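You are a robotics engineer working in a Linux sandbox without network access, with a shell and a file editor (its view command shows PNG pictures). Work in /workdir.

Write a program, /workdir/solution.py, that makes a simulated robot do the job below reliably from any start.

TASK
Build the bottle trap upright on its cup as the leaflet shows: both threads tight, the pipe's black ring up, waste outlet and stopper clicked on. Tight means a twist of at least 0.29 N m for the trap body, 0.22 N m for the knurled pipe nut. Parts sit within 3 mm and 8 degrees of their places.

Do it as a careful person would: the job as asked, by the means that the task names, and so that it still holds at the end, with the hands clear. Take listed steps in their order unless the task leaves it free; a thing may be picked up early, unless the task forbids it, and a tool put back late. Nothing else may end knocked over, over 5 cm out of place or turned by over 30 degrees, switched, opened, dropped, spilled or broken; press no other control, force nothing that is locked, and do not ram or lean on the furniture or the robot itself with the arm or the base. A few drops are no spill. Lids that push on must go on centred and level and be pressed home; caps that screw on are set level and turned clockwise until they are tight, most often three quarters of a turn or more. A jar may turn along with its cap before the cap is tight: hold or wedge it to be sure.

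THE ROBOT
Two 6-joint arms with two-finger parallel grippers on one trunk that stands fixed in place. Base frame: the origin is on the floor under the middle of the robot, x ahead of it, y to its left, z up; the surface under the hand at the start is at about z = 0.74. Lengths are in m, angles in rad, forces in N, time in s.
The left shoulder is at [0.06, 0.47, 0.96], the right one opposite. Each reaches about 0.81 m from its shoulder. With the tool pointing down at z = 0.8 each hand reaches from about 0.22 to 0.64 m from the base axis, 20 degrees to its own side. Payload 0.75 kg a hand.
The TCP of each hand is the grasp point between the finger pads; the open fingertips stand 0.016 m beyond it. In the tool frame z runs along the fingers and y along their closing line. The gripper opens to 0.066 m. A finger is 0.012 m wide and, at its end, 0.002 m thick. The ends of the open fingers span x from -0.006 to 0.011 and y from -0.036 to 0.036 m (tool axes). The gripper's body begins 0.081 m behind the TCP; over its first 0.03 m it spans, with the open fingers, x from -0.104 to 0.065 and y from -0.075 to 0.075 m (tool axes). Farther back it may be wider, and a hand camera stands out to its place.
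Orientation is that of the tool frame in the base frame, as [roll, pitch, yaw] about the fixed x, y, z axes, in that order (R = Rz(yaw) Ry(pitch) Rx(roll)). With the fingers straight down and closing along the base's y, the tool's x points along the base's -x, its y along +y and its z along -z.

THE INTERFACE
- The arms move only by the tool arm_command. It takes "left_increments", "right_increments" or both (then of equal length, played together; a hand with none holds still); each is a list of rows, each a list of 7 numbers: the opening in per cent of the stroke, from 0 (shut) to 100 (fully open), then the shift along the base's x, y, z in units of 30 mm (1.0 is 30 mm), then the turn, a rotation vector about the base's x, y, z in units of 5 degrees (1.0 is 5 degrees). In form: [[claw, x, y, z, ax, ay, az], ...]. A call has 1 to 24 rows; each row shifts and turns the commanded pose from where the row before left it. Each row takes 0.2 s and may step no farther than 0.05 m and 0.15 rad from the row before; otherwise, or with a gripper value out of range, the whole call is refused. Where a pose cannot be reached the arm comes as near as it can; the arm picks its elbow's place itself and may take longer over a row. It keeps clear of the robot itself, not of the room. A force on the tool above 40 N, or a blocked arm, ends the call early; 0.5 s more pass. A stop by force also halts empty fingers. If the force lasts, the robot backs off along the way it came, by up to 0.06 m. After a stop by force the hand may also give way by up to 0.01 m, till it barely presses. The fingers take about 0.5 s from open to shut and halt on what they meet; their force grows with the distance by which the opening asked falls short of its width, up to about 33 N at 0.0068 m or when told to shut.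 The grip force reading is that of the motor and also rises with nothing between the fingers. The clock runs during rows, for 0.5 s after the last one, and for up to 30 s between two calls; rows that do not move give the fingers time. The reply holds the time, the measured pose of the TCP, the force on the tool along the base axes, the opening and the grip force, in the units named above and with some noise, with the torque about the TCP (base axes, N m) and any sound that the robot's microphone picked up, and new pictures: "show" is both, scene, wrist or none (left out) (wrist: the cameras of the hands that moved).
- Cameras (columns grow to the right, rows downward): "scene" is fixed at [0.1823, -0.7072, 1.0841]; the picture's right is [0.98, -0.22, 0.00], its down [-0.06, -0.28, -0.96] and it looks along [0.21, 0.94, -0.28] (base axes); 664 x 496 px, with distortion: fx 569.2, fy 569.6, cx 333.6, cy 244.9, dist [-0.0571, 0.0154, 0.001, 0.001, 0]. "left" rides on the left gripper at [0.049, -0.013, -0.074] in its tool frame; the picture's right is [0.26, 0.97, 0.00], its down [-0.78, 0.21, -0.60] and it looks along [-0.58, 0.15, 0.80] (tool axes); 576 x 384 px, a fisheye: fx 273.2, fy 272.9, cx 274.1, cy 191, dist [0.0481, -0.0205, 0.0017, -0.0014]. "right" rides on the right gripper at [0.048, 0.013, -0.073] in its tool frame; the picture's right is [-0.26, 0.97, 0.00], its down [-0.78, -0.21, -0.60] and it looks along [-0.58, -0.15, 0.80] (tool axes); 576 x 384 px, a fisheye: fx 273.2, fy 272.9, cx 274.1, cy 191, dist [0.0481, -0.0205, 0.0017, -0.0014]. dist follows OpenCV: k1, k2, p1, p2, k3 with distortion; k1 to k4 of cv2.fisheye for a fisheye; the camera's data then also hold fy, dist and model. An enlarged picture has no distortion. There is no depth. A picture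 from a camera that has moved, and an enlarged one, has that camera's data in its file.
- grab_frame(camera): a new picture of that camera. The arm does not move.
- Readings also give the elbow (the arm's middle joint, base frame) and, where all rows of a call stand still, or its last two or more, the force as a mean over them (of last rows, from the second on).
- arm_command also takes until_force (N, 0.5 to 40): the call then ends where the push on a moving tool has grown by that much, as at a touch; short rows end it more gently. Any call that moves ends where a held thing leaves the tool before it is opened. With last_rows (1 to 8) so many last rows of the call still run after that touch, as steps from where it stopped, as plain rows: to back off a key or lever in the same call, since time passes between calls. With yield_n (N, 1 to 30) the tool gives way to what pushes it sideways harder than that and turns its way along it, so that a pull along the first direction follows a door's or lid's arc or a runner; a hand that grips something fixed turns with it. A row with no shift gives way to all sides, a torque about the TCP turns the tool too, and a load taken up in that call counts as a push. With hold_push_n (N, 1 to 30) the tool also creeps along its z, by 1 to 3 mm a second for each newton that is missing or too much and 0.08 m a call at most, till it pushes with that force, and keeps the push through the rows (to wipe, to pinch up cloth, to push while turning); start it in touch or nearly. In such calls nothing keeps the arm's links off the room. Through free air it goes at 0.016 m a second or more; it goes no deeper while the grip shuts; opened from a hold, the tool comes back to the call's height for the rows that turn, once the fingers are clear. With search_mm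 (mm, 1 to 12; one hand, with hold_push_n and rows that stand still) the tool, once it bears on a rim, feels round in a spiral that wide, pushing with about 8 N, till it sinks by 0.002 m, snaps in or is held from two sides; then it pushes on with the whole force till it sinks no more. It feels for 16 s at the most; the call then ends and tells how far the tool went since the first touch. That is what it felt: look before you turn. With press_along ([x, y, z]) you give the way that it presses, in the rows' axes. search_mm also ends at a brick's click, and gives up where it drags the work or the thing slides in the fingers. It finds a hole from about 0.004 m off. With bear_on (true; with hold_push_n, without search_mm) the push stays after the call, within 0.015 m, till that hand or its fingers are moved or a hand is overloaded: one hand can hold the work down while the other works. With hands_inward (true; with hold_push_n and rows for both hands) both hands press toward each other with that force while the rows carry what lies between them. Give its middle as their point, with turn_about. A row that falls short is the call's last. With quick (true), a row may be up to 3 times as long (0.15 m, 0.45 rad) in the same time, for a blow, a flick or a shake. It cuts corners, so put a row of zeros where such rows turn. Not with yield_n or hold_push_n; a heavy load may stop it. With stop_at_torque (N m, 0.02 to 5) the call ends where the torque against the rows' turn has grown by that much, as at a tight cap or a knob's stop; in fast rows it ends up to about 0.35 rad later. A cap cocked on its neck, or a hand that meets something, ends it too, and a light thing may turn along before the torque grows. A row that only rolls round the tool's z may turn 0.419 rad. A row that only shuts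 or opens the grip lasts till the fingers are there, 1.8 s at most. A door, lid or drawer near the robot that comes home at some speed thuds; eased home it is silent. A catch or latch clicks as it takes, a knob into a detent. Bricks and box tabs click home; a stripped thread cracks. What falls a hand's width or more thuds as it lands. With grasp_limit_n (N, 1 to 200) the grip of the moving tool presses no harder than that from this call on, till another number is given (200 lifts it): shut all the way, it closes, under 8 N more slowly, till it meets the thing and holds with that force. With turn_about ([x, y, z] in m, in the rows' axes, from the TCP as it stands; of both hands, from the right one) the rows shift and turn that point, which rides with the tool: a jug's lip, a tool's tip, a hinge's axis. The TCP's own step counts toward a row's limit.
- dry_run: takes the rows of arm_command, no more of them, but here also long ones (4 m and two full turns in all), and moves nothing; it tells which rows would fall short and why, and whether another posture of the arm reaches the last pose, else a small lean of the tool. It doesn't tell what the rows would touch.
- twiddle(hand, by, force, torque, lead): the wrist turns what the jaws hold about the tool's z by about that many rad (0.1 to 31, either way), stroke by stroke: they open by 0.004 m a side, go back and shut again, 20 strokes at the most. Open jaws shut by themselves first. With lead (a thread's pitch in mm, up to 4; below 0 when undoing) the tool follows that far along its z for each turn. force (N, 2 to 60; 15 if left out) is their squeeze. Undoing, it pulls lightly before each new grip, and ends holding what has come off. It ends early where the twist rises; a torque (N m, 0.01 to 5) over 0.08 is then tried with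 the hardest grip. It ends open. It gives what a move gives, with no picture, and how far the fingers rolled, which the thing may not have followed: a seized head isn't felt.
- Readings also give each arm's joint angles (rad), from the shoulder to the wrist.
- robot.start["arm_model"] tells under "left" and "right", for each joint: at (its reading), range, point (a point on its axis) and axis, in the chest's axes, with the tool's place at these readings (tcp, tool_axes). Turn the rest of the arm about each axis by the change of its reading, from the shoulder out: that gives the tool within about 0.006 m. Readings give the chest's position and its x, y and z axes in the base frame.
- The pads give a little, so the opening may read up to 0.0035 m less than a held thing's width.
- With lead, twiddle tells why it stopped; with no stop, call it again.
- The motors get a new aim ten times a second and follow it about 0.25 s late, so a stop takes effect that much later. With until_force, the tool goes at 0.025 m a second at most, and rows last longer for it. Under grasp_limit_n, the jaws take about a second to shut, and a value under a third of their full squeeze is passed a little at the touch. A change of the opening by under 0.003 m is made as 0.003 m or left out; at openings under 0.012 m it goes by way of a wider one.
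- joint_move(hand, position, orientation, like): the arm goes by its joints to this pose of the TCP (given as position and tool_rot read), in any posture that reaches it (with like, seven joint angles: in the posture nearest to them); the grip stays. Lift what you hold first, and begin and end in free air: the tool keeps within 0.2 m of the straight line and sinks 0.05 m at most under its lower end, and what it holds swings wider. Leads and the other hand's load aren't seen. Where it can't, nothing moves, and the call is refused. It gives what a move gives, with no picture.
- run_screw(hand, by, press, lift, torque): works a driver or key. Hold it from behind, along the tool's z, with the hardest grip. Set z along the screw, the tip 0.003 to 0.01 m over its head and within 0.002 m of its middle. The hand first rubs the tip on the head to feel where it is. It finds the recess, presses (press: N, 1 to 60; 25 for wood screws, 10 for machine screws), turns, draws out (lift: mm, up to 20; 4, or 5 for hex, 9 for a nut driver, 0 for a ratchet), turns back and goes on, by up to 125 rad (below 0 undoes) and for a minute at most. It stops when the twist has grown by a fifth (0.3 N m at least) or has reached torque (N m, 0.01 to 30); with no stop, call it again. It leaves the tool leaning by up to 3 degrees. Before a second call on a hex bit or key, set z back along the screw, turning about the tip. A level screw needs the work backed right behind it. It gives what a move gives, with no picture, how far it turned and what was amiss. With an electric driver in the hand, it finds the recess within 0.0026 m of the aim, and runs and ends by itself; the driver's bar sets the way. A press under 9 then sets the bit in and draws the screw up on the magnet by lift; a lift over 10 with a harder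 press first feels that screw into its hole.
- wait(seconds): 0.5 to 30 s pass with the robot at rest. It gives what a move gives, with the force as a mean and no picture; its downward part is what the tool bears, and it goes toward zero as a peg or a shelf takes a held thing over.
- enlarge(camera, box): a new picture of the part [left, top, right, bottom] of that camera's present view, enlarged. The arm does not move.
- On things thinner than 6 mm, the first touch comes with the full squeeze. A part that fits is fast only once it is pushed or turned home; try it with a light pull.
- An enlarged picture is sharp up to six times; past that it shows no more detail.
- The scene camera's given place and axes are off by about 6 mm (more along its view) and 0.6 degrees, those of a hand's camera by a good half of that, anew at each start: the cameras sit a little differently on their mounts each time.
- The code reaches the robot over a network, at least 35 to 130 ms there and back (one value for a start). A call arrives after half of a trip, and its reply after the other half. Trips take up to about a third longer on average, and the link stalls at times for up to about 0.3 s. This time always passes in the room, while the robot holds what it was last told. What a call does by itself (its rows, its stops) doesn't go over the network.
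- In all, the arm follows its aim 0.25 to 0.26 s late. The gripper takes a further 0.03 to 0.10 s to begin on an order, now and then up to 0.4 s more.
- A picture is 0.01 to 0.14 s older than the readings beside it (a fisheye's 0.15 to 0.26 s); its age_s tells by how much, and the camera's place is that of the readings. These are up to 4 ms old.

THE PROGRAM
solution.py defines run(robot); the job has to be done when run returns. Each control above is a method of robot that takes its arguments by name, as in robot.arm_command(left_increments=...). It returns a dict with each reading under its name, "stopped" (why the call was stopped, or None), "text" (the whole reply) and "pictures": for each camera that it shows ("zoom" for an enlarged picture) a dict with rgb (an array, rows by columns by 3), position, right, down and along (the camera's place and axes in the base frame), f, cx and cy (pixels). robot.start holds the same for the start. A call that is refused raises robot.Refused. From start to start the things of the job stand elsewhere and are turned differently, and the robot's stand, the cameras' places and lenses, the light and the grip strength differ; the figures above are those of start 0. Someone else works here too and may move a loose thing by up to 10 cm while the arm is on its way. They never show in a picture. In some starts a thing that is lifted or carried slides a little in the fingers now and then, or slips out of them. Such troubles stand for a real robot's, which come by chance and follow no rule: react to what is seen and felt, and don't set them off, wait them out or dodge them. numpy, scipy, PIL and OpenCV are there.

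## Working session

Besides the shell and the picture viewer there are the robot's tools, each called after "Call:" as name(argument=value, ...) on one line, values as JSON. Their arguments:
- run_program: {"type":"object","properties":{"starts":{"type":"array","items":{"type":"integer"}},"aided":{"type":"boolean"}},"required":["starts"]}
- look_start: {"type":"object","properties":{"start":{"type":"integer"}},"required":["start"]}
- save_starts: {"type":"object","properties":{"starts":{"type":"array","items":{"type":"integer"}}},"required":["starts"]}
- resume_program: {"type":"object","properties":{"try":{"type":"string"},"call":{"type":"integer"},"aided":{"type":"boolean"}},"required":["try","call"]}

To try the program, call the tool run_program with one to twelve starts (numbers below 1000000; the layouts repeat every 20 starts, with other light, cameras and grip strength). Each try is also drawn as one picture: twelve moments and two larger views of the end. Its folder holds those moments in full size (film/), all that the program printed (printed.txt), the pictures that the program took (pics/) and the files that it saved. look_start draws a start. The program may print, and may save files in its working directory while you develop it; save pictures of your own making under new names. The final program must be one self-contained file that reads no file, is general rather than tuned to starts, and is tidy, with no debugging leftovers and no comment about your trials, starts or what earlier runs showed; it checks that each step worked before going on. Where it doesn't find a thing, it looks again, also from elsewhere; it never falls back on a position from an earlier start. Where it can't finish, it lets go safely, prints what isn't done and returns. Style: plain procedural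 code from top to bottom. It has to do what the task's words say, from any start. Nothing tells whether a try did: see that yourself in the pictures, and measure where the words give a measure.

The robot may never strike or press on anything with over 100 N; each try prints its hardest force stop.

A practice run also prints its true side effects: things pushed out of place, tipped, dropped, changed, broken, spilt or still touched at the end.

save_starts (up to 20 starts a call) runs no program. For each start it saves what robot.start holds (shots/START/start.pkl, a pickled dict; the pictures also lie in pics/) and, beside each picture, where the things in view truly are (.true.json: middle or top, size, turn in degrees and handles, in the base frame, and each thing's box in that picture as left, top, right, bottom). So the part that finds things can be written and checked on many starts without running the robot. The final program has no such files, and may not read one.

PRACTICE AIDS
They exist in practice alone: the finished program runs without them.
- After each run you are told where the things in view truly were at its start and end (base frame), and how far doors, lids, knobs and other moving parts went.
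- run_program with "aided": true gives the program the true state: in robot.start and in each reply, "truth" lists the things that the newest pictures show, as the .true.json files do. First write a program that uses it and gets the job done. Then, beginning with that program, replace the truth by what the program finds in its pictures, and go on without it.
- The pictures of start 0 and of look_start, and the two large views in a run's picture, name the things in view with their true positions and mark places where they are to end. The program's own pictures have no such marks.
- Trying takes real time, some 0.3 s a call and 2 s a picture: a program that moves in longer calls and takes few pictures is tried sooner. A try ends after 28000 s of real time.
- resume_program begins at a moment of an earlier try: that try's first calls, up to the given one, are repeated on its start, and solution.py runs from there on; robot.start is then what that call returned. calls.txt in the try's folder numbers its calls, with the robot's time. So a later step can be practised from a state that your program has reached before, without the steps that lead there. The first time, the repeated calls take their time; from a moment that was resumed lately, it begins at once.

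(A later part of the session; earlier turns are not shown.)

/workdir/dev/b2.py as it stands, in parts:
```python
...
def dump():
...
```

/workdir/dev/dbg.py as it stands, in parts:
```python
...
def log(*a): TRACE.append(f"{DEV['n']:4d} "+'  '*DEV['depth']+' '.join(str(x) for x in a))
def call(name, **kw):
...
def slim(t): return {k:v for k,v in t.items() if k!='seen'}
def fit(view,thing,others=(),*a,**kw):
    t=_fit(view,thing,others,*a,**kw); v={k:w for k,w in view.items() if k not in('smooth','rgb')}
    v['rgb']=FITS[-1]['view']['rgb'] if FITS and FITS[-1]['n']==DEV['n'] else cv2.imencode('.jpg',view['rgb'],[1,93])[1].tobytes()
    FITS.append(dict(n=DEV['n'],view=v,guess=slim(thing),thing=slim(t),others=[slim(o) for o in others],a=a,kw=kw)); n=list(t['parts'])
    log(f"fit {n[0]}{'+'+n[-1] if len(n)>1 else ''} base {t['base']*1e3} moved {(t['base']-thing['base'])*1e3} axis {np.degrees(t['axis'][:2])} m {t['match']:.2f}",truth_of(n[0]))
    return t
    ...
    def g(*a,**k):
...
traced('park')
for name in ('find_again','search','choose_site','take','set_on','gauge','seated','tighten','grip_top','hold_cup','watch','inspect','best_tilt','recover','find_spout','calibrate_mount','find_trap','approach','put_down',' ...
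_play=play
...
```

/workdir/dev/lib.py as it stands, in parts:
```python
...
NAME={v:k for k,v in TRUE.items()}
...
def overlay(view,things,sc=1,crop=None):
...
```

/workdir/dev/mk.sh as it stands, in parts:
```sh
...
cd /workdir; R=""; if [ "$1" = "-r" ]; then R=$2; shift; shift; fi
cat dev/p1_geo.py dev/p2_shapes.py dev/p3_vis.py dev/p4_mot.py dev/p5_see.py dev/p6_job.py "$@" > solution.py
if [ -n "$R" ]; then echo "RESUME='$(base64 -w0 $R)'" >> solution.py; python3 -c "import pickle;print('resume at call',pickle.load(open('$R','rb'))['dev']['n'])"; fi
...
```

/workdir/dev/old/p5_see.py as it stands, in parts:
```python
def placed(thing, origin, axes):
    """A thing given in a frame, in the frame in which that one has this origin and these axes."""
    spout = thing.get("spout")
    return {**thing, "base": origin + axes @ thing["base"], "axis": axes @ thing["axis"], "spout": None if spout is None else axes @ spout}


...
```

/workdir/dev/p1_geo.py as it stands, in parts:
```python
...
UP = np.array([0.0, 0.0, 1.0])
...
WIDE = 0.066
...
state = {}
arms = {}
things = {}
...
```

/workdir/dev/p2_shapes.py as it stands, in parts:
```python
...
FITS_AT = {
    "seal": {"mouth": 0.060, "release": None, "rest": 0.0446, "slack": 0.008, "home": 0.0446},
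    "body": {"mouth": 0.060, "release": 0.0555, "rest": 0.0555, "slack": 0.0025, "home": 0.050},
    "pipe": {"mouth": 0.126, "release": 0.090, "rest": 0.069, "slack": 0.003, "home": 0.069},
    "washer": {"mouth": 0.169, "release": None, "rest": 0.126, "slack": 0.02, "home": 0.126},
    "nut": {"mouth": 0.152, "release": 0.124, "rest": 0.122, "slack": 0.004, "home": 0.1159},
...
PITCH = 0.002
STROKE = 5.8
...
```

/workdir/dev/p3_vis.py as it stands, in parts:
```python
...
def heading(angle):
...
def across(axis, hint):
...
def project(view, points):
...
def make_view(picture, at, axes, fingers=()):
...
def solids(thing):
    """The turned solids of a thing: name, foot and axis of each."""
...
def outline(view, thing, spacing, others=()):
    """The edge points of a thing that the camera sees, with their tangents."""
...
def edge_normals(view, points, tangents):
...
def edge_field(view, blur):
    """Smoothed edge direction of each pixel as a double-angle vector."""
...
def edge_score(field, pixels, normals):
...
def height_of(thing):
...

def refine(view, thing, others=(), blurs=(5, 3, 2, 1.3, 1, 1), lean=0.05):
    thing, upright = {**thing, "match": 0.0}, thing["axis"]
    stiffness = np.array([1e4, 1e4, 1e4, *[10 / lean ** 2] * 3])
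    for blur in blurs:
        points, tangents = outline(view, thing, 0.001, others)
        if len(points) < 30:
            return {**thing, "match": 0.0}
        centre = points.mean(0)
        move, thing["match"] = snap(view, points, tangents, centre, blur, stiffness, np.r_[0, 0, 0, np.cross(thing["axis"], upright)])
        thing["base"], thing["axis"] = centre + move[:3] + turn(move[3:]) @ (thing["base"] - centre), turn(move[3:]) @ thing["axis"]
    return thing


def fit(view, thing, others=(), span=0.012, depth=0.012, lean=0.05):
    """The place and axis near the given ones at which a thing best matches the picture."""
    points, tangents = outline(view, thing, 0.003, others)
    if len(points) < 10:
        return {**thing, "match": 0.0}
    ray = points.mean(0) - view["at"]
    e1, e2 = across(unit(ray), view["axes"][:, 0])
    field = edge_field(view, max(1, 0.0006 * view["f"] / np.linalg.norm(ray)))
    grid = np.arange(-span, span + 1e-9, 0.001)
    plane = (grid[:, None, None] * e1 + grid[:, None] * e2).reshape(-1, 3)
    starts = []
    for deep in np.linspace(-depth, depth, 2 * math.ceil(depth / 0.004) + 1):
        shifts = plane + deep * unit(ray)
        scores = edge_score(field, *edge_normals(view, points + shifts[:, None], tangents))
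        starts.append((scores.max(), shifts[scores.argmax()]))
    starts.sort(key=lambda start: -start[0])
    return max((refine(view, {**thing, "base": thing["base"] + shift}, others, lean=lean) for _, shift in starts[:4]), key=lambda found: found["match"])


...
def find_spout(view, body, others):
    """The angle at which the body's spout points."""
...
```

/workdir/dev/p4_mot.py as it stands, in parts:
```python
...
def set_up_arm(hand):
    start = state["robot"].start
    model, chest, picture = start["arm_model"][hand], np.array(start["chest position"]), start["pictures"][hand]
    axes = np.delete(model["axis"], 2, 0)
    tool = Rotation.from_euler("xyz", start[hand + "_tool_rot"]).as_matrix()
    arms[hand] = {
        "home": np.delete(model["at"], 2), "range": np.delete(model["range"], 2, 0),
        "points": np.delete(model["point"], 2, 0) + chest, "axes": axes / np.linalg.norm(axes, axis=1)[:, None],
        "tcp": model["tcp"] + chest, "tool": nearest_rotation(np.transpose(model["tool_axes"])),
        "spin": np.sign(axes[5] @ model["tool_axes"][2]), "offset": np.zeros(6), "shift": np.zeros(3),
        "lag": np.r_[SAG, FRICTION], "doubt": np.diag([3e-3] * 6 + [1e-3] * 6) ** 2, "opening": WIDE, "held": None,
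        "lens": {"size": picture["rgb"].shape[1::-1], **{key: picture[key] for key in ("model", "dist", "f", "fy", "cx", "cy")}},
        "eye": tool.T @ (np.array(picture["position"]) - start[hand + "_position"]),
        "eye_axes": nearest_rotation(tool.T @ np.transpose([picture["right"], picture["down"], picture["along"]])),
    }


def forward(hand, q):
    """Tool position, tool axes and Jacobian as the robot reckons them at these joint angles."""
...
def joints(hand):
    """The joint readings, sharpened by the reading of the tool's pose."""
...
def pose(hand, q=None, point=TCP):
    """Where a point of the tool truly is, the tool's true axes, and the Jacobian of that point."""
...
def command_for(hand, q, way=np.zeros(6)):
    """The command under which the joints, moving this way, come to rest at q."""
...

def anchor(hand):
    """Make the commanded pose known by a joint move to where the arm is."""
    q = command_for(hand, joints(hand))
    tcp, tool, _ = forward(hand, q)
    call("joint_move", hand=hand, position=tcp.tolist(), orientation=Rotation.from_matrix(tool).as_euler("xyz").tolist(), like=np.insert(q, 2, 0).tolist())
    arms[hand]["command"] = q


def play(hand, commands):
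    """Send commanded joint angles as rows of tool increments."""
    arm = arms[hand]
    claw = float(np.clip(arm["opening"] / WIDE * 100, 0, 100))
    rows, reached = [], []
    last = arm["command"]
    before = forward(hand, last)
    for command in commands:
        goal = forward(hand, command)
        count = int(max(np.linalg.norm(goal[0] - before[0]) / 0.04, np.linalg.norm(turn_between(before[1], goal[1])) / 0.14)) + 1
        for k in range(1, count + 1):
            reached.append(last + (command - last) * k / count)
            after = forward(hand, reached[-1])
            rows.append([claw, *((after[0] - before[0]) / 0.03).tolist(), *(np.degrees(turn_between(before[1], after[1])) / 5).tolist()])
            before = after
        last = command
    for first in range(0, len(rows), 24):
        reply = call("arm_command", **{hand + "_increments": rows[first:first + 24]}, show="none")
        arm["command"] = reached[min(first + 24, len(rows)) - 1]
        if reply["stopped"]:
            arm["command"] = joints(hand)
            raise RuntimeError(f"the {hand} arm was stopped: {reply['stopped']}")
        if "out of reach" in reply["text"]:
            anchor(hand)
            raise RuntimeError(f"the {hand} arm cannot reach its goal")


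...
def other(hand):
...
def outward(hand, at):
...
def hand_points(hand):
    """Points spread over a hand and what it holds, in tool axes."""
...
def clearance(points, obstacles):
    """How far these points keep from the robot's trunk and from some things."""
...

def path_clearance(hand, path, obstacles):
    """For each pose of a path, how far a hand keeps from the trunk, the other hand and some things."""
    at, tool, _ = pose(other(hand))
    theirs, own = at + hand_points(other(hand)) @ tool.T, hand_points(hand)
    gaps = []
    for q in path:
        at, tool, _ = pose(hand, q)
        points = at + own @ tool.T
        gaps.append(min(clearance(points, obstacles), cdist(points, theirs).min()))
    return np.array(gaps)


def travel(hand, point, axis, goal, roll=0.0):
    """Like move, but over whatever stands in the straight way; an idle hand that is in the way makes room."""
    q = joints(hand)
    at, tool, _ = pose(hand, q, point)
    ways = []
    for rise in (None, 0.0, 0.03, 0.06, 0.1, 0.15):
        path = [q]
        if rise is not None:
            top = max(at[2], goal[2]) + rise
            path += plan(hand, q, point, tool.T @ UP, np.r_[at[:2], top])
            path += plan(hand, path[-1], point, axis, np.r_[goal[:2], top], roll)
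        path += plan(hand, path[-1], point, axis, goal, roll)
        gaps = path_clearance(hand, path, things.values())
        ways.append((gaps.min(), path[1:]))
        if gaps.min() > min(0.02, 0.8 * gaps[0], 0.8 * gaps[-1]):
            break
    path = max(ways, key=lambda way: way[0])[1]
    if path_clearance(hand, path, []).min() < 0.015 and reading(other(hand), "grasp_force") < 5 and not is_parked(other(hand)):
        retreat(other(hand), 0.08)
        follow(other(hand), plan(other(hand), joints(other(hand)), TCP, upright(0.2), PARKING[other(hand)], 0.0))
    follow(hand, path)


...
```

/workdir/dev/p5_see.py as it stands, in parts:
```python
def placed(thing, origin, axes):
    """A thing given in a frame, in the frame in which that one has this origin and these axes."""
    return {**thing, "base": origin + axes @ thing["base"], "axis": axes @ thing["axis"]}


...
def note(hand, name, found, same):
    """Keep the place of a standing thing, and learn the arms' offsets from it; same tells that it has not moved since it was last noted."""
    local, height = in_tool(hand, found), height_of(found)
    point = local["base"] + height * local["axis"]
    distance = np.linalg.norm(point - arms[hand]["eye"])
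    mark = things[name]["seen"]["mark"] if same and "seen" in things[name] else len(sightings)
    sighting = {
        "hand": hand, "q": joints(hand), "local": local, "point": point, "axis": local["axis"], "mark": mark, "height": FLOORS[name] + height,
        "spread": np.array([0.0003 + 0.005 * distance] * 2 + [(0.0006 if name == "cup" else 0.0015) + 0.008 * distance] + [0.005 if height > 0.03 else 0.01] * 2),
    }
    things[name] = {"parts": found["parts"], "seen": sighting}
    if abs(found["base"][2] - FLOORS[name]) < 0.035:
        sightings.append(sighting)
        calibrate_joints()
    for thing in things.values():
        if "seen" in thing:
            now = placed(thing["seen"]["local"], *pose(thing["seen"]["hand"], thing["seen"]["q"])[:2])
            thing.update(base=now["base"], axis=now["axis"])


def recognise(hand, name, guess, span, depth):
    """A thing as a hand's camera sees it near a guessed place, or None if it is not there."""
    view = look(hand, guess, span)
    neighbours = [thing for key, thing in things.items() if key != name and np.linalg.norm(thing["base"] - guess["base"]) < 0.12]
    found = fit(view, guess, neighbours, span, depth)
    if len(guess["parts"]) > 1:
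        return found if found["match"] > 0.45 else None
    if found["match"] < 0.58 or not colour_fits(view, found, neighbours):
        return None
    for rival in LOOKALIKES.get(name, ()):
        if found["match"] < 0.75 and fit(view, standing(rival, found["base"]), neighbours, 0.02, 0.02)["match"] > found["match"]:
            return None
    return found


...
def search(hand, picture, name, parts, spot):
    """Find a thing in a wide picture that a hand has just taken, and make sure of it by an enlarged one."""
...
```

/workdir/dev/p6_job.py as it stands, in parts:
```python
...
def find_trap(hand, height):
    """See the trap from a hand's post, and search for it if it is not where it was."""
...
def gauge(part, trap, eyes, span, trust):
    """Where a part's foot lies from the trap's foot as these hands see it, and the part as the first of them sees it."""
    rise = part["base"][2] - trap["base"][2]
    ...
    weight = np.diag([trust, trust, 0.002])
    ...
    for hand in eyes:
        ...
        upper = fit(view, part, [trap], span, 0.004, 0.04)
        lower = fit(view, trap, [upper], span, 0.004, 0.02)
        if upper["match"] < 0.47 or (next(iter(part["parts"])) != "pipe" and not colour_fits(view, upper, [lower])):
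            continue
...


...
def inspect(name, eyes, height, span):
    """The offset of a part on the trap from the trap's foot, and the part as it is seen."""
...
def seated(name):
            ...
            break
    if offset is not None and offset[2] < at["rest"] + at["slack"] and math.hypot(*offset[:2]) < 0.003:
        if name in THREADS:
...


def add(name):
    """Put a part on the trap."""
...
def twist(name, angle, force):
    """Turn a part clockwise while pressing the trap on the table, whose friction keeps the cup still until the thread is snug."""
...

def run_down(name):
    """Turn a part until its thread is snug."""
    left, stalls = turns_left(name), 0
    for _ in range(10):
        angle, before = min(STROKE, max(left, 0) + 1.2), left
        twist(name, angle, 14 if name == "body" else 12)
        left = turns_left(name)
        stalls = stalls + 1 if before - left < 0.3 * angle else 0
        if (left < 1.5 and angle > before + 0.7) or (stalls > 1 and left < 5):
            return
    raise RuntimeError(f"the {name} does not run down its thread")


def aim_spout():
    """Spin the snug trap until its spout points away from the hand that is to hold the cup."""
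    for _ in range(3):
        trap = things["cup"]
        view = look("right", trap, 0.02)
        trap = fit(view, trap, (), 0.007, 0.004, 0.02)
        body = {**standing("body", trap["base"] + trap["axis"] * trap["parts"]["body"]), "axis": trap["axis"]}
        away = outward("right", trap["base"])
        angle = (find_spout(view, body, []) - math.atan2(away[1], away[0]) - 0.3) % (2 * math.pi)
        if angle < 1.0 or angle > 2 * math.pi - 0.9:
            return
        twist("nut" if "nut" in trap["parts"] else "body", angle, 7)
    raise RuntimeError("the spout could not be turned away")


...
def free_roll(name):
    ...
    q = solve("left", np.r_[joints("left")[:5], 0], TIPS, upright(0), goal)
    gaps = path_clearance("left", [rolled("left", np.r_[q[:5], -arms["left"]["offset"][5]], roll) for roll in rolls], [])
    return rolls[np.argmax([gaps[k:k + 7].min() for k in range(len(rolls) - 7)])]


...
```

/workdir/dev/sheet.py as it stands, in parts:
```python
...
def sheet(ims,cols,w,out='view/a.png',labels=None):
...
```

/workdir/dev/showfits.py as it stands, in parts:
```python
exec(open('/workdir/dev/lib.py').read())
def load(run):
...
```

```bash
cd /workdir; awk '/> add\(body/{f=1} f' runs/029_start13/trace.txt | grep -v "> gauge\|> inspect\|> watch" | cut -c1-165 | head -50
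```

```text
  93 > add(body) t=122.8 real=221
  93   > find_trap(right, 0.0600) t=122.8 real=221
  94     fit cup+seal base [333.3  75.3 739.8] moved [-0.3 -0.4  1. ] axis [-0.  0.] m 0.73 [cup [323.  79. 740.] yaw -93.0 tilt 0 @94]
  94   > take(body) t=122.8 real=223
  94     > approach(body, {}, [   -0.     0. -1000.]) t=122.8 real=223
  95       left -> [563.9 370.5 939.1] rows 20 err [ 1.  -2.3 -4.1] q [11. 34. 63. -2. 86. -5.] F [-6.7, 1.0, -2.1]
  96       fit body base [573.7 372.5 750.6] moved [ 8.3 -0.6 -1.2] axis [-0.1 -0.1] m 0.66 [body [565.8 376.4 745. ] yaw -85.0 tilt 0 @96]
  96       fit cup base [575.  373.4 748.4] moved [ 1.3  0.9 -2.2] axis [ 4.2 -1.2] m 0.51 [cup [323.  79. 740.] yaw -93.0 tilt 0 @96]
  97       left -> [573.7 372.  871.2] rows 5 err [-0.  -0.3 -0.5] q [11. 39. 67. -3. 76. -4.] F [0.3, -0.5, 1.3]
  98       fit body base [574.3 372.  748.3] moved [ 0.4 -0.5 -2. ] axis [-0.3  0.2] m 0.70 [body [565.8 376.4 745. ] yaw -85.0 tilt 0 @98]
  98       fit cup base [588.6 372.2 729.8] moved [ 14.3   0.2 -18.4] axis [-0.1  0.5] m 0.45 [cup [323.  79. 740.] yaw -93.0 tilt 0 @98]
  99       left -> [574.4 372.8 830.5] rows 8 err [0.3 0.5 1.2] q [11. 42. 70. -3. 71. -4.] F [0.5, -0.1, 1.4]
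  99     < approach True
 100     grip 0.0 left tcp=[574.4 372.8 830.4] lag=[ 0. 22.  3. -2.  4. -0.] F=[0.3, 0.1, 0.2] M=[-0.04, -0.02, 0.0] gap=0.04 grip=32.8
 101     fit body base [574.6 372.3 746.5] moved [ 0.2  0.3 -1.4] axis [-0.1  0.3] m 0.69 [body [565.8 377.4 745. ] yaw -85.0 tilt 0 @101]
 102     left -> [573.5 373.2 852.1] rows 4 err [-0.8  0.4 -4.6] q [11. 41. 68. -3. 74. -4.] F [1.3, 0.2, -4.6]
 103     fit body base [572.9 372.8 768.3] moved [-0.1  0.   0. ] axis [0.4 0.3] m 0.70 [body [564.8 377.4 767. ] yaw -85.0 tilt 1 @103]
 103   > set_on(body) t=140.6 real=247
 104     STOP stopped in row 17 (left hand): the held thing left the tool; the commanded pose is now the measured one
 104     TEXT ['stopped in row 17 (left hand): the held thing left the tool; the commanded pose is now the measured one']
 104     EXC RuntimeError('the left arm was stopped: stopped in row 17 (left hand): the held thing left the tool; the commanded pose is now the measured one') 
 104   EXC RuntimeError('the left arm was stopped: stopped in row 17 (left hand): the held thing left the tool; the commanded pose is now the measured one') 
 104 > recover(left) t=144.9 real=253
 105   grip 0.066 left tcp=[417.4 179.2 903.9] lag=[ 0. 20.  4.  1.  1. -0.] F=[0.8, -1.0, -2.6] M=[0.06, 0.01, -0.03] gap=0.066 grip=0.2
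 106   left -> [418.8 177.8 963.2] rows 5 err [ 1.7 -1.3  9.3] q [40. 21. 80. -3. 80. -4.] F [1.2, -1.3, -3.2]
 106   > find_again(left, body, {}, [417.6 178.7 820. ]) t=148.4 real=257
 107     left -> [ 287.3  283.5 1026.1] rows 11 err [ 1.5 -2.6  6.1] q [ 40. -25. 123.  -3.  64.  -4.] F [3.4, -2.6, 0.9]
 108     > search(left, {}, body, {}, [417.6 178.7]) t=151.5 real=261
 109       fit body base [435.4 366.9 718.7] moved [ 18.9  -0.8 -26.3] axis [0.4 3.4] m 0.25 [body [379.6 129.7 722. ] yaw 23.0 tilt 151 @109]
 109     < search False
 110     left -> [ 261.9  326.9 1020.9] rows 4 err [-1.8  1.6  0.9] q [ 36. -29. 126.  -3.  74.  -4.] F [1.9, -3.1, 0.4]
 111     > search(left, {}, body, {}, [357.6 258.7]) t=154.9 real=268
 112       fit body base [435.  373.6 716.8] moved [ 22.5  -0.1 -28.2] axis [0.4 1.6] m 0.24 [body [379.6 129.7 722. ] yaw 23.0 tilt 151 @112]
 112     < search False
 113     left -> [ 252.9  232.6 1019.7] rows 6 err [ 1.6  1.2 -0.3] q [ 51. -22. 122.  -3.  63.  -5.] F [-2.6, 3.0, -2.8]
 114     > search(left, {}, body, {}, [357.6  98.7]) t=158.8 real=275
 115       fit body base [337.9   5.1 758.5] moved [-6.7 21.4 13.5] axis [-0.1  0.5] m 0.37 [body [379.6 129.7 722. ] yaw 23.0 tilt 151 @115]
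 116       fit body base [432.2 365.2 720.4] moved [ 21.6   5.5 -24.6] axis [-1.   0.8] m 0.25 [body [379.6 129.7 722. ] yaw 23.0 tilt 151 @116]
 117       fit body base [195.1 142.9 701.3] moved [-23.4 -22.8 -43.7] axis [-0.1 -0.1] m 0.29 [body [379.6 129.7 722. ] yaw 23.0 tilt 151 @117]
 117     < search False
 118     left -> [ 355.   273.6 1019.5] rows 7 err [-1.1  0.7 -0.5] q [ 34. -12. 113.  -3.  63.  -4.] F [-3.6, 2.0, -1.4]
 119     > search(left, {}, body, {}, [497.6 178.7]) t=164.3 real=287
 120       fit body base [446.4 375.6 708.7] moved [ 17.8  11.9 -36.3] axis [ 0.9 -1.4] m 0.26 [body [379.6 129.7 722. ] yaw 23.0 tilt 151 @120]
 121       fit body base [328.4  27.2 737.9] moved [-0.2  1.5 -7.1] axis [ 0.6 -1.7] m 0.35 [body [379.6 129.7 722. ] yaw 23.0 tilt 151 @121]
 122       fit body base [358.7  12.3 760.2] moved [-3.9 18.6 15.2] axis [-1.1 -0.3] m 0.35 [body [379.6 129.7 722. ] yaw 23.0 tilt 151 @122]
 122     < search False
 123     left -> [ 288.8  372.7 1022. ] rows 7 err [-1.3  0.1  2. ] q [ 23. -21. 118.  -3.  85.  -4.] F [0.3, -1.0, 0.0]
 124     > search(left, {}, body, {}, (0.3200, 0.3600)) t=169.9 real=299
 125       fit body base [441.3 377.3 714.3] moved [ 20.3  -1.7 -30.7] axis [0.4 1. ] m 0.24 [body [379.6 129.7 722. ] yaw 23.0 tilt 151 @125]
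 126       fit body base [269.1 458.3 724.8] moved [ 10.1  11.3 -20.2] axis [-2.  -1.5] m 0.27 [body [379.6 129.7 722. ] yaw 23.0 tilt 151 @126]
```

```bash
cd /workdir; grep -n "cup+body" runs/029_start1/trace.txt | awk -F: '{print $2}' | awk '$1>=255 && $1<=335' | cut -c1-150 | tail -14; python3 dev/showfits.py 029_start1 4 318-330 338-339 347-348
```

```text
 313       fit cup+body base [322.6 154.1 740.2] moved [-1.5  1.7  0.5] axis [-2.4  3. ] m 0.56 [cup [319. 152. 740.] yaw 131.0 tilt 0 @313]
 315       fit cup+body base [319.3 154.  741.1] moved [-4.9  1.7  1.4] axis [-0.1  0.2] m 0.87 [cup [319. 152. 740.] yaw 131.0 tilt 0 @315]
 316       fit cup+body base [322.9 153.5 740. ] moved [-1.2  1.1  0.2] axis [-2.4  3.3] m 0.53 [cup [319. 152. 740.] yaw 131.0 tilt 0 @316]
 320       fit cup+body base [319.2 153.7 741.4] moved [-4.9  1.3  1.7] axis [-0.   0.3] m 0.82 [cup [319. 152. 740.] yaw 131.0 tilt 0 @320]
 321       fit cup+body base [322.6 154.1 740.3] moved [-1.5  1.7  0.5] axis [-2.4  3.3] m 0.57 [cup [319. 152. 740.] yaw 131.0 tilt 0 @321]
 323       fit cup+body base [319.7 153.6 741.2] moved [-4.4  1.2  1.4] axis [-0.1  0.2] m 0.87 [cup [319. 152. 740.] yaw 131.0 tilt 0 @323]
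 324       fit cup+body base [322.9 154.  740.1] moved [-1.2  1.6  0.4] axis [-2.4  3.3] m 0.54 [cup [319. 152. 740.] yaw 131.0 tilt 0 @324]
 326       fit cup+body base [318.9 153.6 741.3] moved [-5.2  1.3  1.5] axis [0. 0.] m 0.84 [cup [319. 152. 740.] yaw 131.0 tilt 0 @326]
 327       fit cup+body base [323.1 153.8 740.1] moved [-1.   1.4  0.4] axis [-2.5  3. ] m 0.56 [cup [319. 152. 740.] yaw 131.0 tilt 0 @327]
 329       fit cup+body base [319.5 153.7 741. ] moved [-4.6  1.4  1.2] axis [-0.1  0.3] m 0.87 [cup [319. 152. 740.] yaw 131.0 tilt 0 @329]
 330       fit cup+body base [323.2 154.1 740.4] moved [-0.9  1.7  0.6] axis [-2.5  3.4] m 0.54 [cup [319. 152. 740.] yaw 131.0 tilt 0 @330]
 332       fit cup+body base [318.8 153.7 741.2] moved [-5.3  1.3  1.5] axis [-0. -0.] m 0.81 [cup [319. 152. 740.] yaw 131.0 tilt 0 @332]
 333       fit cup+body base [325.8 152.8 739.7] moved [ 1.7  0.5 -0. ] axis [-3.2  3. ] m 0.54 [cup [319. 152. 740.] yaw 131.0 tilt 0 @333]
 335       fit cup+body base [319.5 153.7 741. ] moved [-4.7  1.3  1.2] axis [-0.1 -0.1] m 0.87 [cup [319. 152. 740.] yaw 131.0 tilt 0 @335]
```

View /workdir/view/a.png

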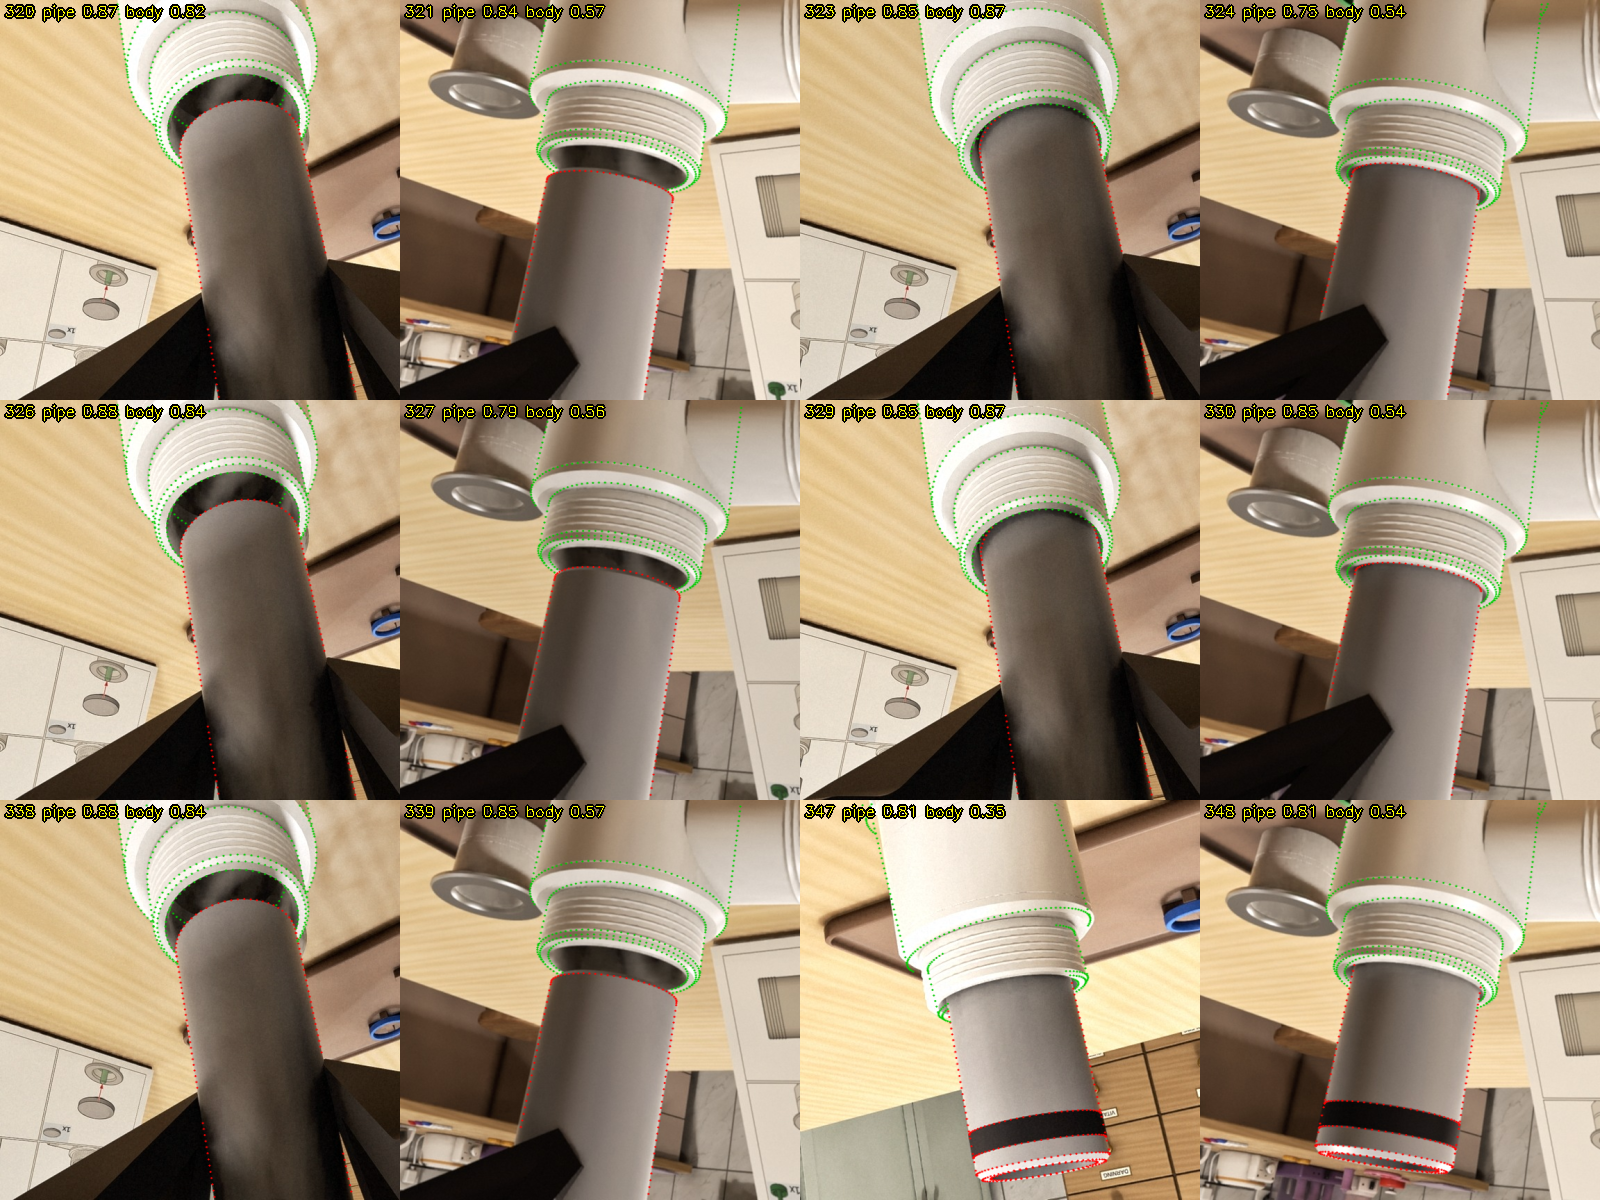

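```bash
cd /workdir; awk '$1>=265 && $1<=272' runs/029_start5/trace.txt | cut -c1-150;  awk '$1>=454 && $1<=460' runs/029_start5/trace.txt | grep -- "->" | cut -c1-150; python3 - <<'E'
import pickle,numpy as np
d=pickle.load(open('/workdir/runs/029_start13/log.pkl','rb'))
for l in d['log']:
    if l['n'] in (104,):
        r=l['r']; print(l['n'],len(l['kw']['left_increments']),{k:v for k,v in r.items() if k not in ('truth',) and 'chest' not in k and 'right' not in k}); print([ (t['name'],t['centre'],t['tilt']) for t in r.get('truth',[])])
E
```

```text
 265     right -> [275.9 -10.9 828.1] rows 8 err [-0.7  0.1  0.7] q [ 64.  29. 124.   3. -35.  -1.] F [1.6, 3.8, -4.3]
 265   < tighten 0.4100
 265 < screw True
 265 CHECKPOINT shift_trap_ 265
 265 > shift_trap((pipe, nut)) t=415.0 real=753
 265   > choose_site((pipe, nut)) t=415.0 real=753
 265   < choose_site [314.5  71.  740. ]
 265 < shift_trap True
 265 CHECKPOINT add_pipe 265
 265 > add(pipe) t=415.0 real=753
 265   > find_trap(left, 0.1260) t=415.0 real=753
 265     > watch(left, 0.1260) t=415.0 real=753
 266       left -> [244.8 180.4 894.9] rows 10 err [ 0.2 -0.2  3.9] q [ 57.  -8. 140.  -3.  17.  -1.] F [2.9, -2.4, -0.1]
 267     fit cup+body base [319.3  67.5 739.4] moved [ 4.8 -3.5 -0.6] axis [-2.4  2.9] m 0.59 [cup [319.  70. 740.] yaw 74.0 tilt 0 @267]
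 267   > take(pipe) t=417.8 real=757
 267     > best_tilt(pipe) t=417.8 real=757
 267     < best_tilt 0.7854
 267     > approach(pipe, {}, [-707.1    0.  -707.1]) t=417.8 real=757
 268       left -> [220.1 214.  966.3] rows 7 err [-1.5 -1.7  3.4] q [ 58. -26. 139.  -2.  35.  -1.] F [0.4, -0.2, -3.2]
 269       left -> [ 299.3  298.5 1016.8] rows 8 err [-0.7 -1.5 -3.2] q [ 35. -19. 118.   0.  70.  -4.] F [-2.4, 1.0, -1.3]
 270       right -> [ 391.2 -200.5  880. ] rows 13 err [0.7 0.2 1.8] q [ 38.   7. 134.   1.  -6.   0.] F [-0.3, 0.0, -4.3]
 271       fit pipe base [ 453.3 -144.9  743.3] moved [-1.2  3.9 -2.6] axis [1.  0.8] m 0.76 [pipe [ 456. -145.  745.] yaw -87.0 tilt 0 @271]
 272       right -> [ 429.8 -167.6  825.4] rows 5 err [ 0.2 -1.9 -0.8] q [ 39.  22. 124.   2. -12.  -1.] F [-2.2, -1.9, 2.0]
 454     right -> [276.2  -4.7 827.7] rows 8 err [-0.2  0.3 -0.3] q [ 64.  30. 123.   1. -35.   0.] F [0.9, 4.2, -3.1]
 455       left -> [241.9 179.1 943.9] rows 10 err [-0.8 -3.7  9.9] q [ 58. -15. 136.  -2.  28.  -1.] F [2.1, -3.5, 0.1]
 457       left -> [ 217.   214.9 1016.4] rows 7 err [-2.   0.1  4.6] q [ 59. -30. 133.  -3.  46.   0.] F [0.3, 0.0, -2.7]
 458       left -> [ 299.8  299.  1018.6] rows 7 err [-0.2 -1.  -1.4] q [ 34. -19. 119.   0.  69.  -5.] F [-1.9, 2.7, -1.9]
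 459       right -> [ 346.8 -279.8  870.7] rows 16 err [ 0.4 -0.1  1.6] q [ 33.  -4. 151.   1. -14.   0.] F [2.4, 1.9, -2.8]
104 24 {'stopped': 'stopped in row 17 (left hand): the held thing left the tool; the commanded pose is now the measured one', 't': 144.9, 'left_position': [0.4128, 0.1905, 0.9033], 'left_tool_rot': [3.093, -0.056, 2.36], 'left_force': [-1.9, 1.6, -1.0], 'left_moment': [-0.07, -0.08, 0.01], 'left_finger_gap': 0.0, 'left_grasp_force': 23.3, 'left_joint angles': [0.693, 0.431, 0.0, 1.499, -0.056, 1.264, -0.072], 'left_elbow': [0.1981, 0.3549, 1.208], "left joints allow a turn about the tool's z of": [2.967, -3.142], 'stopped in row 17 (left hand)': 'the held thing left the tool; the commanded pose is now the measured one'}
[('trap cup', [0.316, 0.068, 0.77], 0), ('cup seal', [0.315, 0.067, 0.788], 0), ('inlet pipe', [0.538, -0.046, 0.795], 0), ('pipe washer', [0.455, 0.384, 0.756], 0), ('hair sieve', [0.454, -0.06, 0.762], 0), ('trap body', [0.369, 0.125, 0.779], 178), ('knurled pipe nut', [0.37, -0.075, 0.755], 0), ('waste outlet', [0.508, -0.137, 0.765], 0), ('mushroom stopper', [0.415, -0.154, 0.755], 0), ('brown waste tray', [0.456, -0.101, 0.745], 0), ('brown trap tray', [0.493, 0.347, 0.746], 0), ('bottle trap leaflet', [0.794, 0.083, 0.873], 0)]
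```

```bash
cd /workdir; cat > dev/ed.py <<'E'
def sub(f,a,b,n=1):
    f='/workdir/dev/'+{'1':'p1_geo','2':'p2_shapes','3':'p3_vis','4':'p4_mot','5':'p5_see','6':'p6_job','d':'dbg'}.get(str(f),str(f))+'.py'
    s=open(f).read(); assert s.count(a)>=1,(f,a); assert n==0 or s.count(a)==n,(f,a,s.count(a)); open(f,'w').write(s.replace(a,b))
def redef(f,name,new):
    import re
    f='/workdir/dev/'+{'1':'p1_geo','2':'p2_shapes','3':'p3_vis','4':'p4_mot','5':'p5_see','6':'p6_job','d':'dbg'}.get(str(f),str(f))+'.py'
    s=open(f).read(); a=s.index(f'\ndef {name}(')+1; m=re.search(r'\n\n\n(?=\S)',s[a:]); b=a+m.start()+1 if m else len(s)
    open(f,'w').write(s[:a]+new.strip('\n')+'\n'+s[b:] if new.strip() else s[:a].rstrip('\n')+'\n'+s[b:])
E
python3 - <<'E'
exec(open('/workdir/dev/ed.py').read())
redef(4,'path_clearance','''
def path_clearance(hand, path):
    """For each pose of a path, how far a hand keeps from the trunk and the things, and how far from the other hand."""
    at, tool, _ = pose(other(hand))
    theirs, own = at + hand_points(other(hand)) @ tool.T, hand_points(hand)
    gaps = []
    for q in path:
        at, tool, _ = pose(hand, q)
        points = at + own @ tool.T
        gaps.append((clearance(points, things.values()), cdist(points, theirs).min()))
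    return np.array(gaps)
''')
sub(4,'''        gaps = path_clearance(hand, path, things.values())
''','''        gaps = path_clearance(hand, path).min(1)
''')
sub(4,'''path_clearance(hand, path, []).min() < 0.015''','''path_clearance(hand, path)[:, 1].min() < 0.015''')
sub(4,'''    q = joints(hand)
    at, tool, _ = pose(hand, q, point)
    ways = []''','''    if arms[hand]["rows"] > 80 and not arms[hand]["held"]:
        anchor(hand)
    q = joints(hand)
    at, tool, _ = pose(hand, q, point)
    ways = []''')
redef(4,'anchor','''
def anchor(hand):
    """Make the commanded pose known, which drifts over many rows, by a joint move to where the arm is."""
    q = command_for(hand, joints(hand))
    tcp, tool, _ = forward(hand, q)
    try:
        call("joint_move", hand=hand, position=tcp.tolist(), orientation=Rotation.from_matrix(tool).as_euler("xyz").tolist(), like=np.insert(q, 2, 0).tolist())
        arms[hand].update(command=q, rows=0)
    except state["robot"].Refused:
        arms[hand].setdefault("command", q)
''')
sub(4,'''"opening": WIDE, "held": None,''','''"opening": WIDE, "held": None, "rows": 0,''')
sub(4,'''    for first in range(0, len(rows), 24):
''','''    arm["rows"] += len(rows)
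    for first in range(0, len(rows), 24):
''')
sub(6,'''for roll in rolls], [])''','''for roll in rolls])[:, 1]''')
# spout in fit
redef(3,'find_spout','')
sub(3,'''def fit(view,''','''def find_spout(view, thing, others):
    """The way in which the spout of a thing's body points."""
    field = edge_field(view, 0.0012 * view["f"] / np.linalg.norm(thing["base"] - view["at"]))
    e1, e2 = across(thing["axis"], view["at"] - thing["base"])

    def merit(angle):
        points, tangents = outline(view, {**thing, "spout": math.cos(angle) * e1 + math.sin(angle) * e2}, 0.0025, others)
        return (edge_score(field, *edge_normals(view, points[None], tangents))[0] - 0.15) * len(points) if len(points) else 0

    angle = max(np.arange(0, 2 * math.pi, 0.12), key=merit)
    angle = max(angle + np.linspace(-0.08, 0.08, 7), key=merit)
    return math.cos(angle) * e1 + math.sin(angle) * e2


def fit(view,''')
sub(3,'''    return max((refine(view, {**thing, "base": thing["base"] + shift}, others, lean=lean) for _, shift in starts[:4]), key=lambda found: found["match"])
''','''    found = max((refine(view, {**thing, "base": thing["base"] + shift}, others, lean=lean) for _, shift in starts[:4]), key=lambda found: found["match"])
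    if "body" in thing["parts"] and found["match"] > 0.3:
        found = refine(view, {**found, "spout": find_spout(view, found, others)}, others, (2, 1.3, 1), lean, thing["axis"])
    return found
''')
sub(3,'''lean=0.05):
    thing, upright = {**thing, "match": 0.0}, thing["axis"]
''','''lean=0.05, upright=None):
    thing, upright = {**thing, "match": 0.0}, thing["axis"] if upright is None else upright
''')
sub(3,'''    points, tangents = outline(view, thing, 0.003, others)
    if len(points) < 10:''','''    thing = {**thing, "spout": None}
    points, tangents = outline(view, thing, 0.003, others)
    if len(points) < 10:''')
sub(5,'''    found = fit(view, guess, neighbours, span, depth)
''','''    found = fit(view, guess, neighbours, span, depth, 0.015 if len(guess["parts"]) > 1 else 0.05)
''')
sub(5,'''            thing.update(base=now["base"], axis=now["axis"])''','''            middle = height_of(thing) / 2
            thing.update(base=now["base"] + (now["axis"] - UP) * middle, axis=UP, spout=now["spout"])''')
sub(5,'''    return {**thing, "base": origin + axes @ thing["base"], "axis": axes @ thing["axis"]}''','''    spout = thing.get("spout")
    return {**thing, "base": origin + axes @ thing["base"], "axis": axes @ thing["axis"], "spout": None if spout is None else axes @ spout}''')
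sub(6,'''span, 0.004, 0.02)
        if upper''','''span, 0.004, 0.012)
        if upper''')
sub(6,"math.hypot(*offset[:2]) < 0.003:","math.hypot(*offset[:2]) < 0.005:")
redef(6,'turns_left','''
def thread_left(name):
    """How far a part has still to sink on its thread."""
    parts = things["cup"]["parts"]
    offset = inspect(name, ("right",), parts[name], 0.007)[0]
    if offset is None:
        raise RuntimeError(f"the {name} is not seen on the trap")
    parts[name] = offset[2]
    return offset[2] - FITS_AT[name]["home"]
''')
redef(6,'run_down','''
def run_down(name):
    """Turn a part until it sinks no farther on its thread."""
    left = thread_left(name)
    for _ in range(9):
        twist(name, STROKE, 14 if name == "body" else 12)
        before, left = left, thread_left(name)
        if left < 0.0018 and before - left < 0.5 * PITCH * STROKE / (2 * math.pi):
            return
    raise RuntimeError(f"the {name} does not run down its thread")
''')
redef(6,'aim_spout','''
def aim_spout():
    """Spin the snug trap until its spout points away from the hand that is to hold the cup."""
    for _ in range(3):
        find_trap("right", FITS_AT["body"]["home"])
        trap = things["cup"]
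        away = outward("right", trap["base"])
        angle = (math.atan2(np.cross(away, trap["spout"])[2], away @ trap["spout"]) - 0.3) % (2 * math.pi)
        if angle < 1.0 or angle > 2 * math.pi - 0.9:
            return
        twist("nut" if "nut" in trap["parts"] else "body", angle, 7)
    raise RuntimeError("the spout could not be turned away")
''')
sub('d',"'find_spout',","")
sub('d',"'turns_left'","'thread_left'")
sub('d',"""m {t['match']:.2f}",""","""m {t['match']:.2f}"+('' if t.get('spout') is None else f" sp {np.degrees(np.arctan2(t['spout'][1],t['spout'][0])):.0f}/{DEV['truth'].get('trap body',{}).get('yaw')}"),""")
E
cat > dev/refit.py <<'E'
exec(open('/workdir/dev/showfits.py').read().split("if __name__")[0])
import time
d=load(sys.argv[1]); R=[[int(x) for x in a.split('-')] for a in sys.argv[2:]]; ims=[]; lab=[]
for f in d['fits']:
    if any(r[0]<=f['n']<=r[-1] for r in R) and 'body' in f['guess']['parts']:
        v=f['view']; v=make_view(v,v['at'],v['axes'],v['fingers']); t0=time.time(); g=f['guess']
        t=fit(v,{**g,'axis':UP,'base':g['base']+(g['axis']-UP)*0.06},f['others'],0.012,0.008,0.012)
        print(f['n'],list(t['parts']),t['base']*1e3,np.degrees(t['axis'][:2]),round(t['match'],2),round(f['thing']['match'],2),None if t['spout'] is None else np.degrees(np.arctan2(t['spout'][1],t['spout'][0])).round(),round(time.time()-t0,1))
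        ims.append(overlay(v,[t])); lab.append(f['n'])
sheet(ims[:12],6,266,labels=lab)
E
python3 dev/refit.py 029_start1 300-316 347-348; python3 dev/refit.py 029_start5 129-129 169-172 267-267 448-456
```

```text
300 ['cup', 'seal', 'body'] [317.77 160.03 740.01] [0.26 0.16] 0.8 0.57 69.0 0.6
306 ['cup', 'seal', 'body'] [321.88 155.8  739.28] [-0.43  0.49] 0.58 0.57 72.0 0.8
308 ['cup', 'seal', 'body'] [317.99 152.58 741.79] [0.45 0.35] 0.7 0.55 73.0 0.5
309 ['cup', 'seal', 'body'] [318.25 159.77 739.91] [ 0.2  -0.22] 0.82 0.6 -134.0 0.6
312 ['cup', 'seal', 'body'] [318.99 153.96 741.29] [ 0.04 -0.08] 0.75 0.83 95.0 0.5
313 ['cup', 'seal', 'body'] [317.85 159.6  740.14] [ 0.29 -0.13] 0.82 0.56 69.0 0.5
315 ['cup', 'seal', 'body'] [319.36 154.55 741.28] [-0.13 -0.1 ] 0.79 0.87 94.0 0.5
316 ['cup', 'seal', 'body'] [317.97 159.68 739.79] [ 0.37 -0.08] 0.79 0.53 69.0 0.6
347 ['cup', 'seal', 'body'] [320.08 150.37 741.28] [-0.07 -0.23] 0.7 0.35 -147.0 0.5
348 ['cup', 'seal', 'body'] [318.5  159.54 740.03] [ 0.21 -0.15] 0.8 0.54 67.0 0.5
129 ['body'] [317.92  68.81 795.97] [-0.11  0.09] 0.54 0.64 -118.0 0.3
169 ['cup', 'seal', 'body'] [317.8   71.2  741.36] [-0.39 -0.59] 0.63 0.65 46.0 0.7
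172 ['cup', 'seal', 'body'] [316.54  71.75 740.46] [ 0.03 -0.16] 0.61 0.66 148.0 0.7
267 ['cup', 'seal', 'body'] [317.59  69.98 738.52] [-0.62  0.5 ] 0.59 0.59 85.0 0.7
456 ['cup', 'seal', 'body', 'pipe', 'washer', 'nut'] [312.74  74.86 738.34] [0.07 0.1 ] 0.69 0.69 48.0 1.1
```

```bash
cd /workdir; python3 dev/refit.py 029_start1 306-313 347-347 >/dev/null; cp view/a.png view/b.png;  python3 dev/refit.py 029_start5 129-129 169-172 267-267 448-456 > /dev/null; python3 -c "
import cv2,numpy as np
a=cv2.imread('view/a.png');b=cv2.imread('view/b.png');cv2.imwrite('view/a.png',np.vstack([b,a]))"
```

```text
(no output)
```

View /workdir/view/a.png

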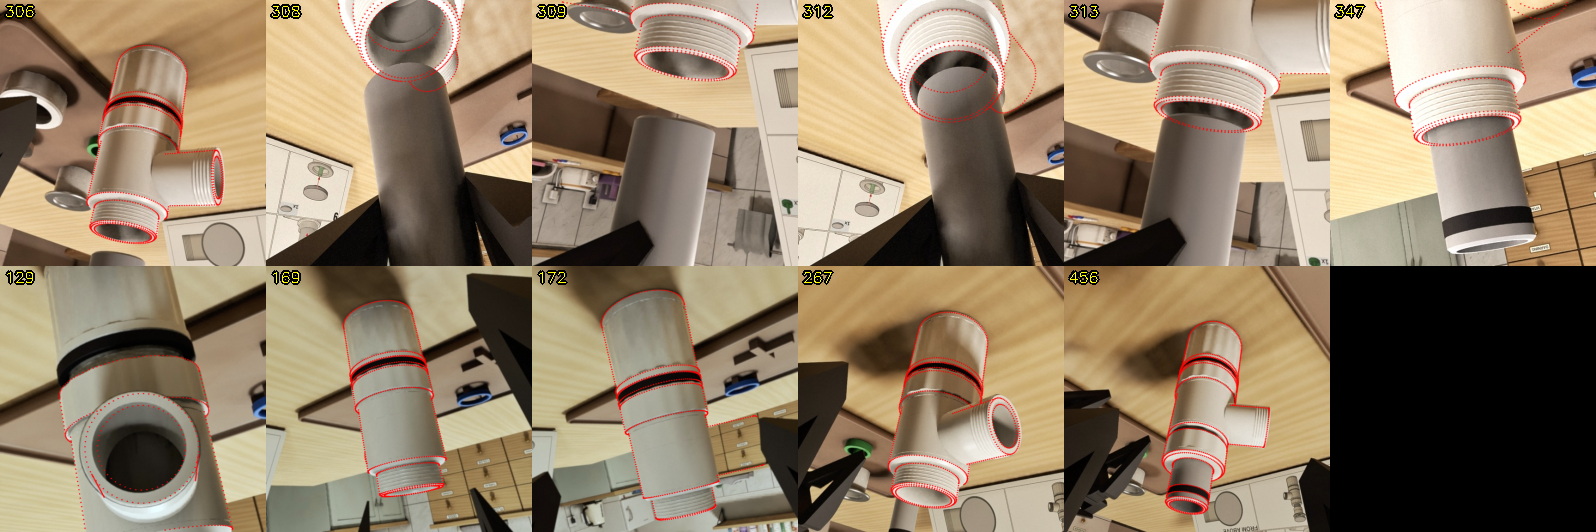

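```bash
cd /workdir; cat > /tmp/t.py <<'E'
exec(open('/workdir/dev/showfits.py').read().split("if __name__")[0])
d=load('029_start5')
for n in (172,169):
  f=[f for f in d['fits'] if f['n']==n][0]; v=f['view']; v=make_view(v,v['at'],v['axes'],v['fingers']); t=f['thing']
  field=edge_field(v,0.0012*v['f']/np.linalg.norm(t['base']-v['at']))
  out=[]
  for a in range(0,360,15):
    p,tg=outline(v,{**t,'spout':heading(np.radians(a))},0.0025)
    out.append(f"{a}:{len(p)}/{(edge_score(field,*edge_normals(v,p[None],tg))[0]-0.15)*len(p):.0f}")
  print(' '.join(out))
  s=find_spout(v,t,[]); print(np.degrees(np.arctan2(s[1],s[0])), t['base']-v['at'])
E
python3 /tmp/t.py
```

```text
0:431/94 15:430/101 30:415/91 45:396/95 60:396/95 75:396/95 90:412/95 105:428/95 120:435/98 135:419/101 150:413/103 165:412/100 180:445/86 195:457/87 210:474/84 225:469/75 240:465/87 255:473/80 270:470/88 285:475/83 300:475/80 315:476/71 330:427/91 345:428/91
145.06523448721669 [ 0.1   0.18 -0.1 ]
0:533/124 15:535/118 30:523/118 45:504/124 60:499/124 75:499/124 90:520/121 105:532/120 120:538/122 135:532/118 150:531/112 165:544/104 180:578/97 195:573/99 210:566/96 225:562/95 240:585/110 255:563/104 270:564/104 285:570/103 300:577/100 315:579/101 330:530/118 345:531/119
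-1.103832200843578 [ 0.11  0.21 -0.14]
```

```bash
cd /workdir; cat > dev/ds.py <<'E'
exec(open('/workdir/dev/showfits.py').read().split("if __name__")[0])
def dataset(runs,pred):
    out=[]
    for r in runs:
        d=load(r); T={}; TT={}
        for l in d['log']:
            for t in l['r'].get('truth') or []: T[NAME.get(t['name'],t['name'])]={**t,'n':l['n']}
            TT[l['n']]=dict(T)
        seen=set()
        for f in d['fits']:
            if pred(f) and f['n'] not in seen:
                seen.add(f['n']); f['truth']=TT[f['n']]; f['run']=r; out.append(f)
    return out
def view_of(f): v=f['view']; return make_view(v,v['at'],v['axes'],v['fingers'])
E
cat > /tmp/t.py <<'E'
exec(open('/workdir/dev/ds.py').read())
D=dataset(['029_start0','029_start1','029_start5','028_start13','028_start1'],lambda f:'body' in f['thing']['parts'] and f['thing']['match']>0.5 and not f['others'] and abs(f['thing']['axis'][2])>0.9997)
D=[f for f in D if f['truth']['body']['n']==f['n']]
print(len(D)); pickle.dump(D,open('/tmp/spout.pkl','wb'))
ims=[];lab=[]
for f in D:
    y=np.radians(f['truth']['body']['yaw']); v=view_of(f); t={**f['thing'],'spout':heading(y)}
    rel=np.degrees((y-np.arctan2(*(v['at']-t['base'])[1::-1])+np.pi)%(2*np.pi)-np.pi)
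    if abs(rel)<60 and len(ims)<8:
        t=refine(v,t,(),(2,1.3,1),0.012); c=project(v,solids(t)[-1][1]+0.045*heading(y)); im=overlay(v,[t],2)
        ims.append(cv2.getRectSubPix(im,(400,400),(float(c[0]*2),float(c[1]*2)))); lab.append(f"{f['n']} {rel:.0f}")
sheet(ims,4,400,labels=lab)
E
python3 /tmp/t.py
```

```text
89
```

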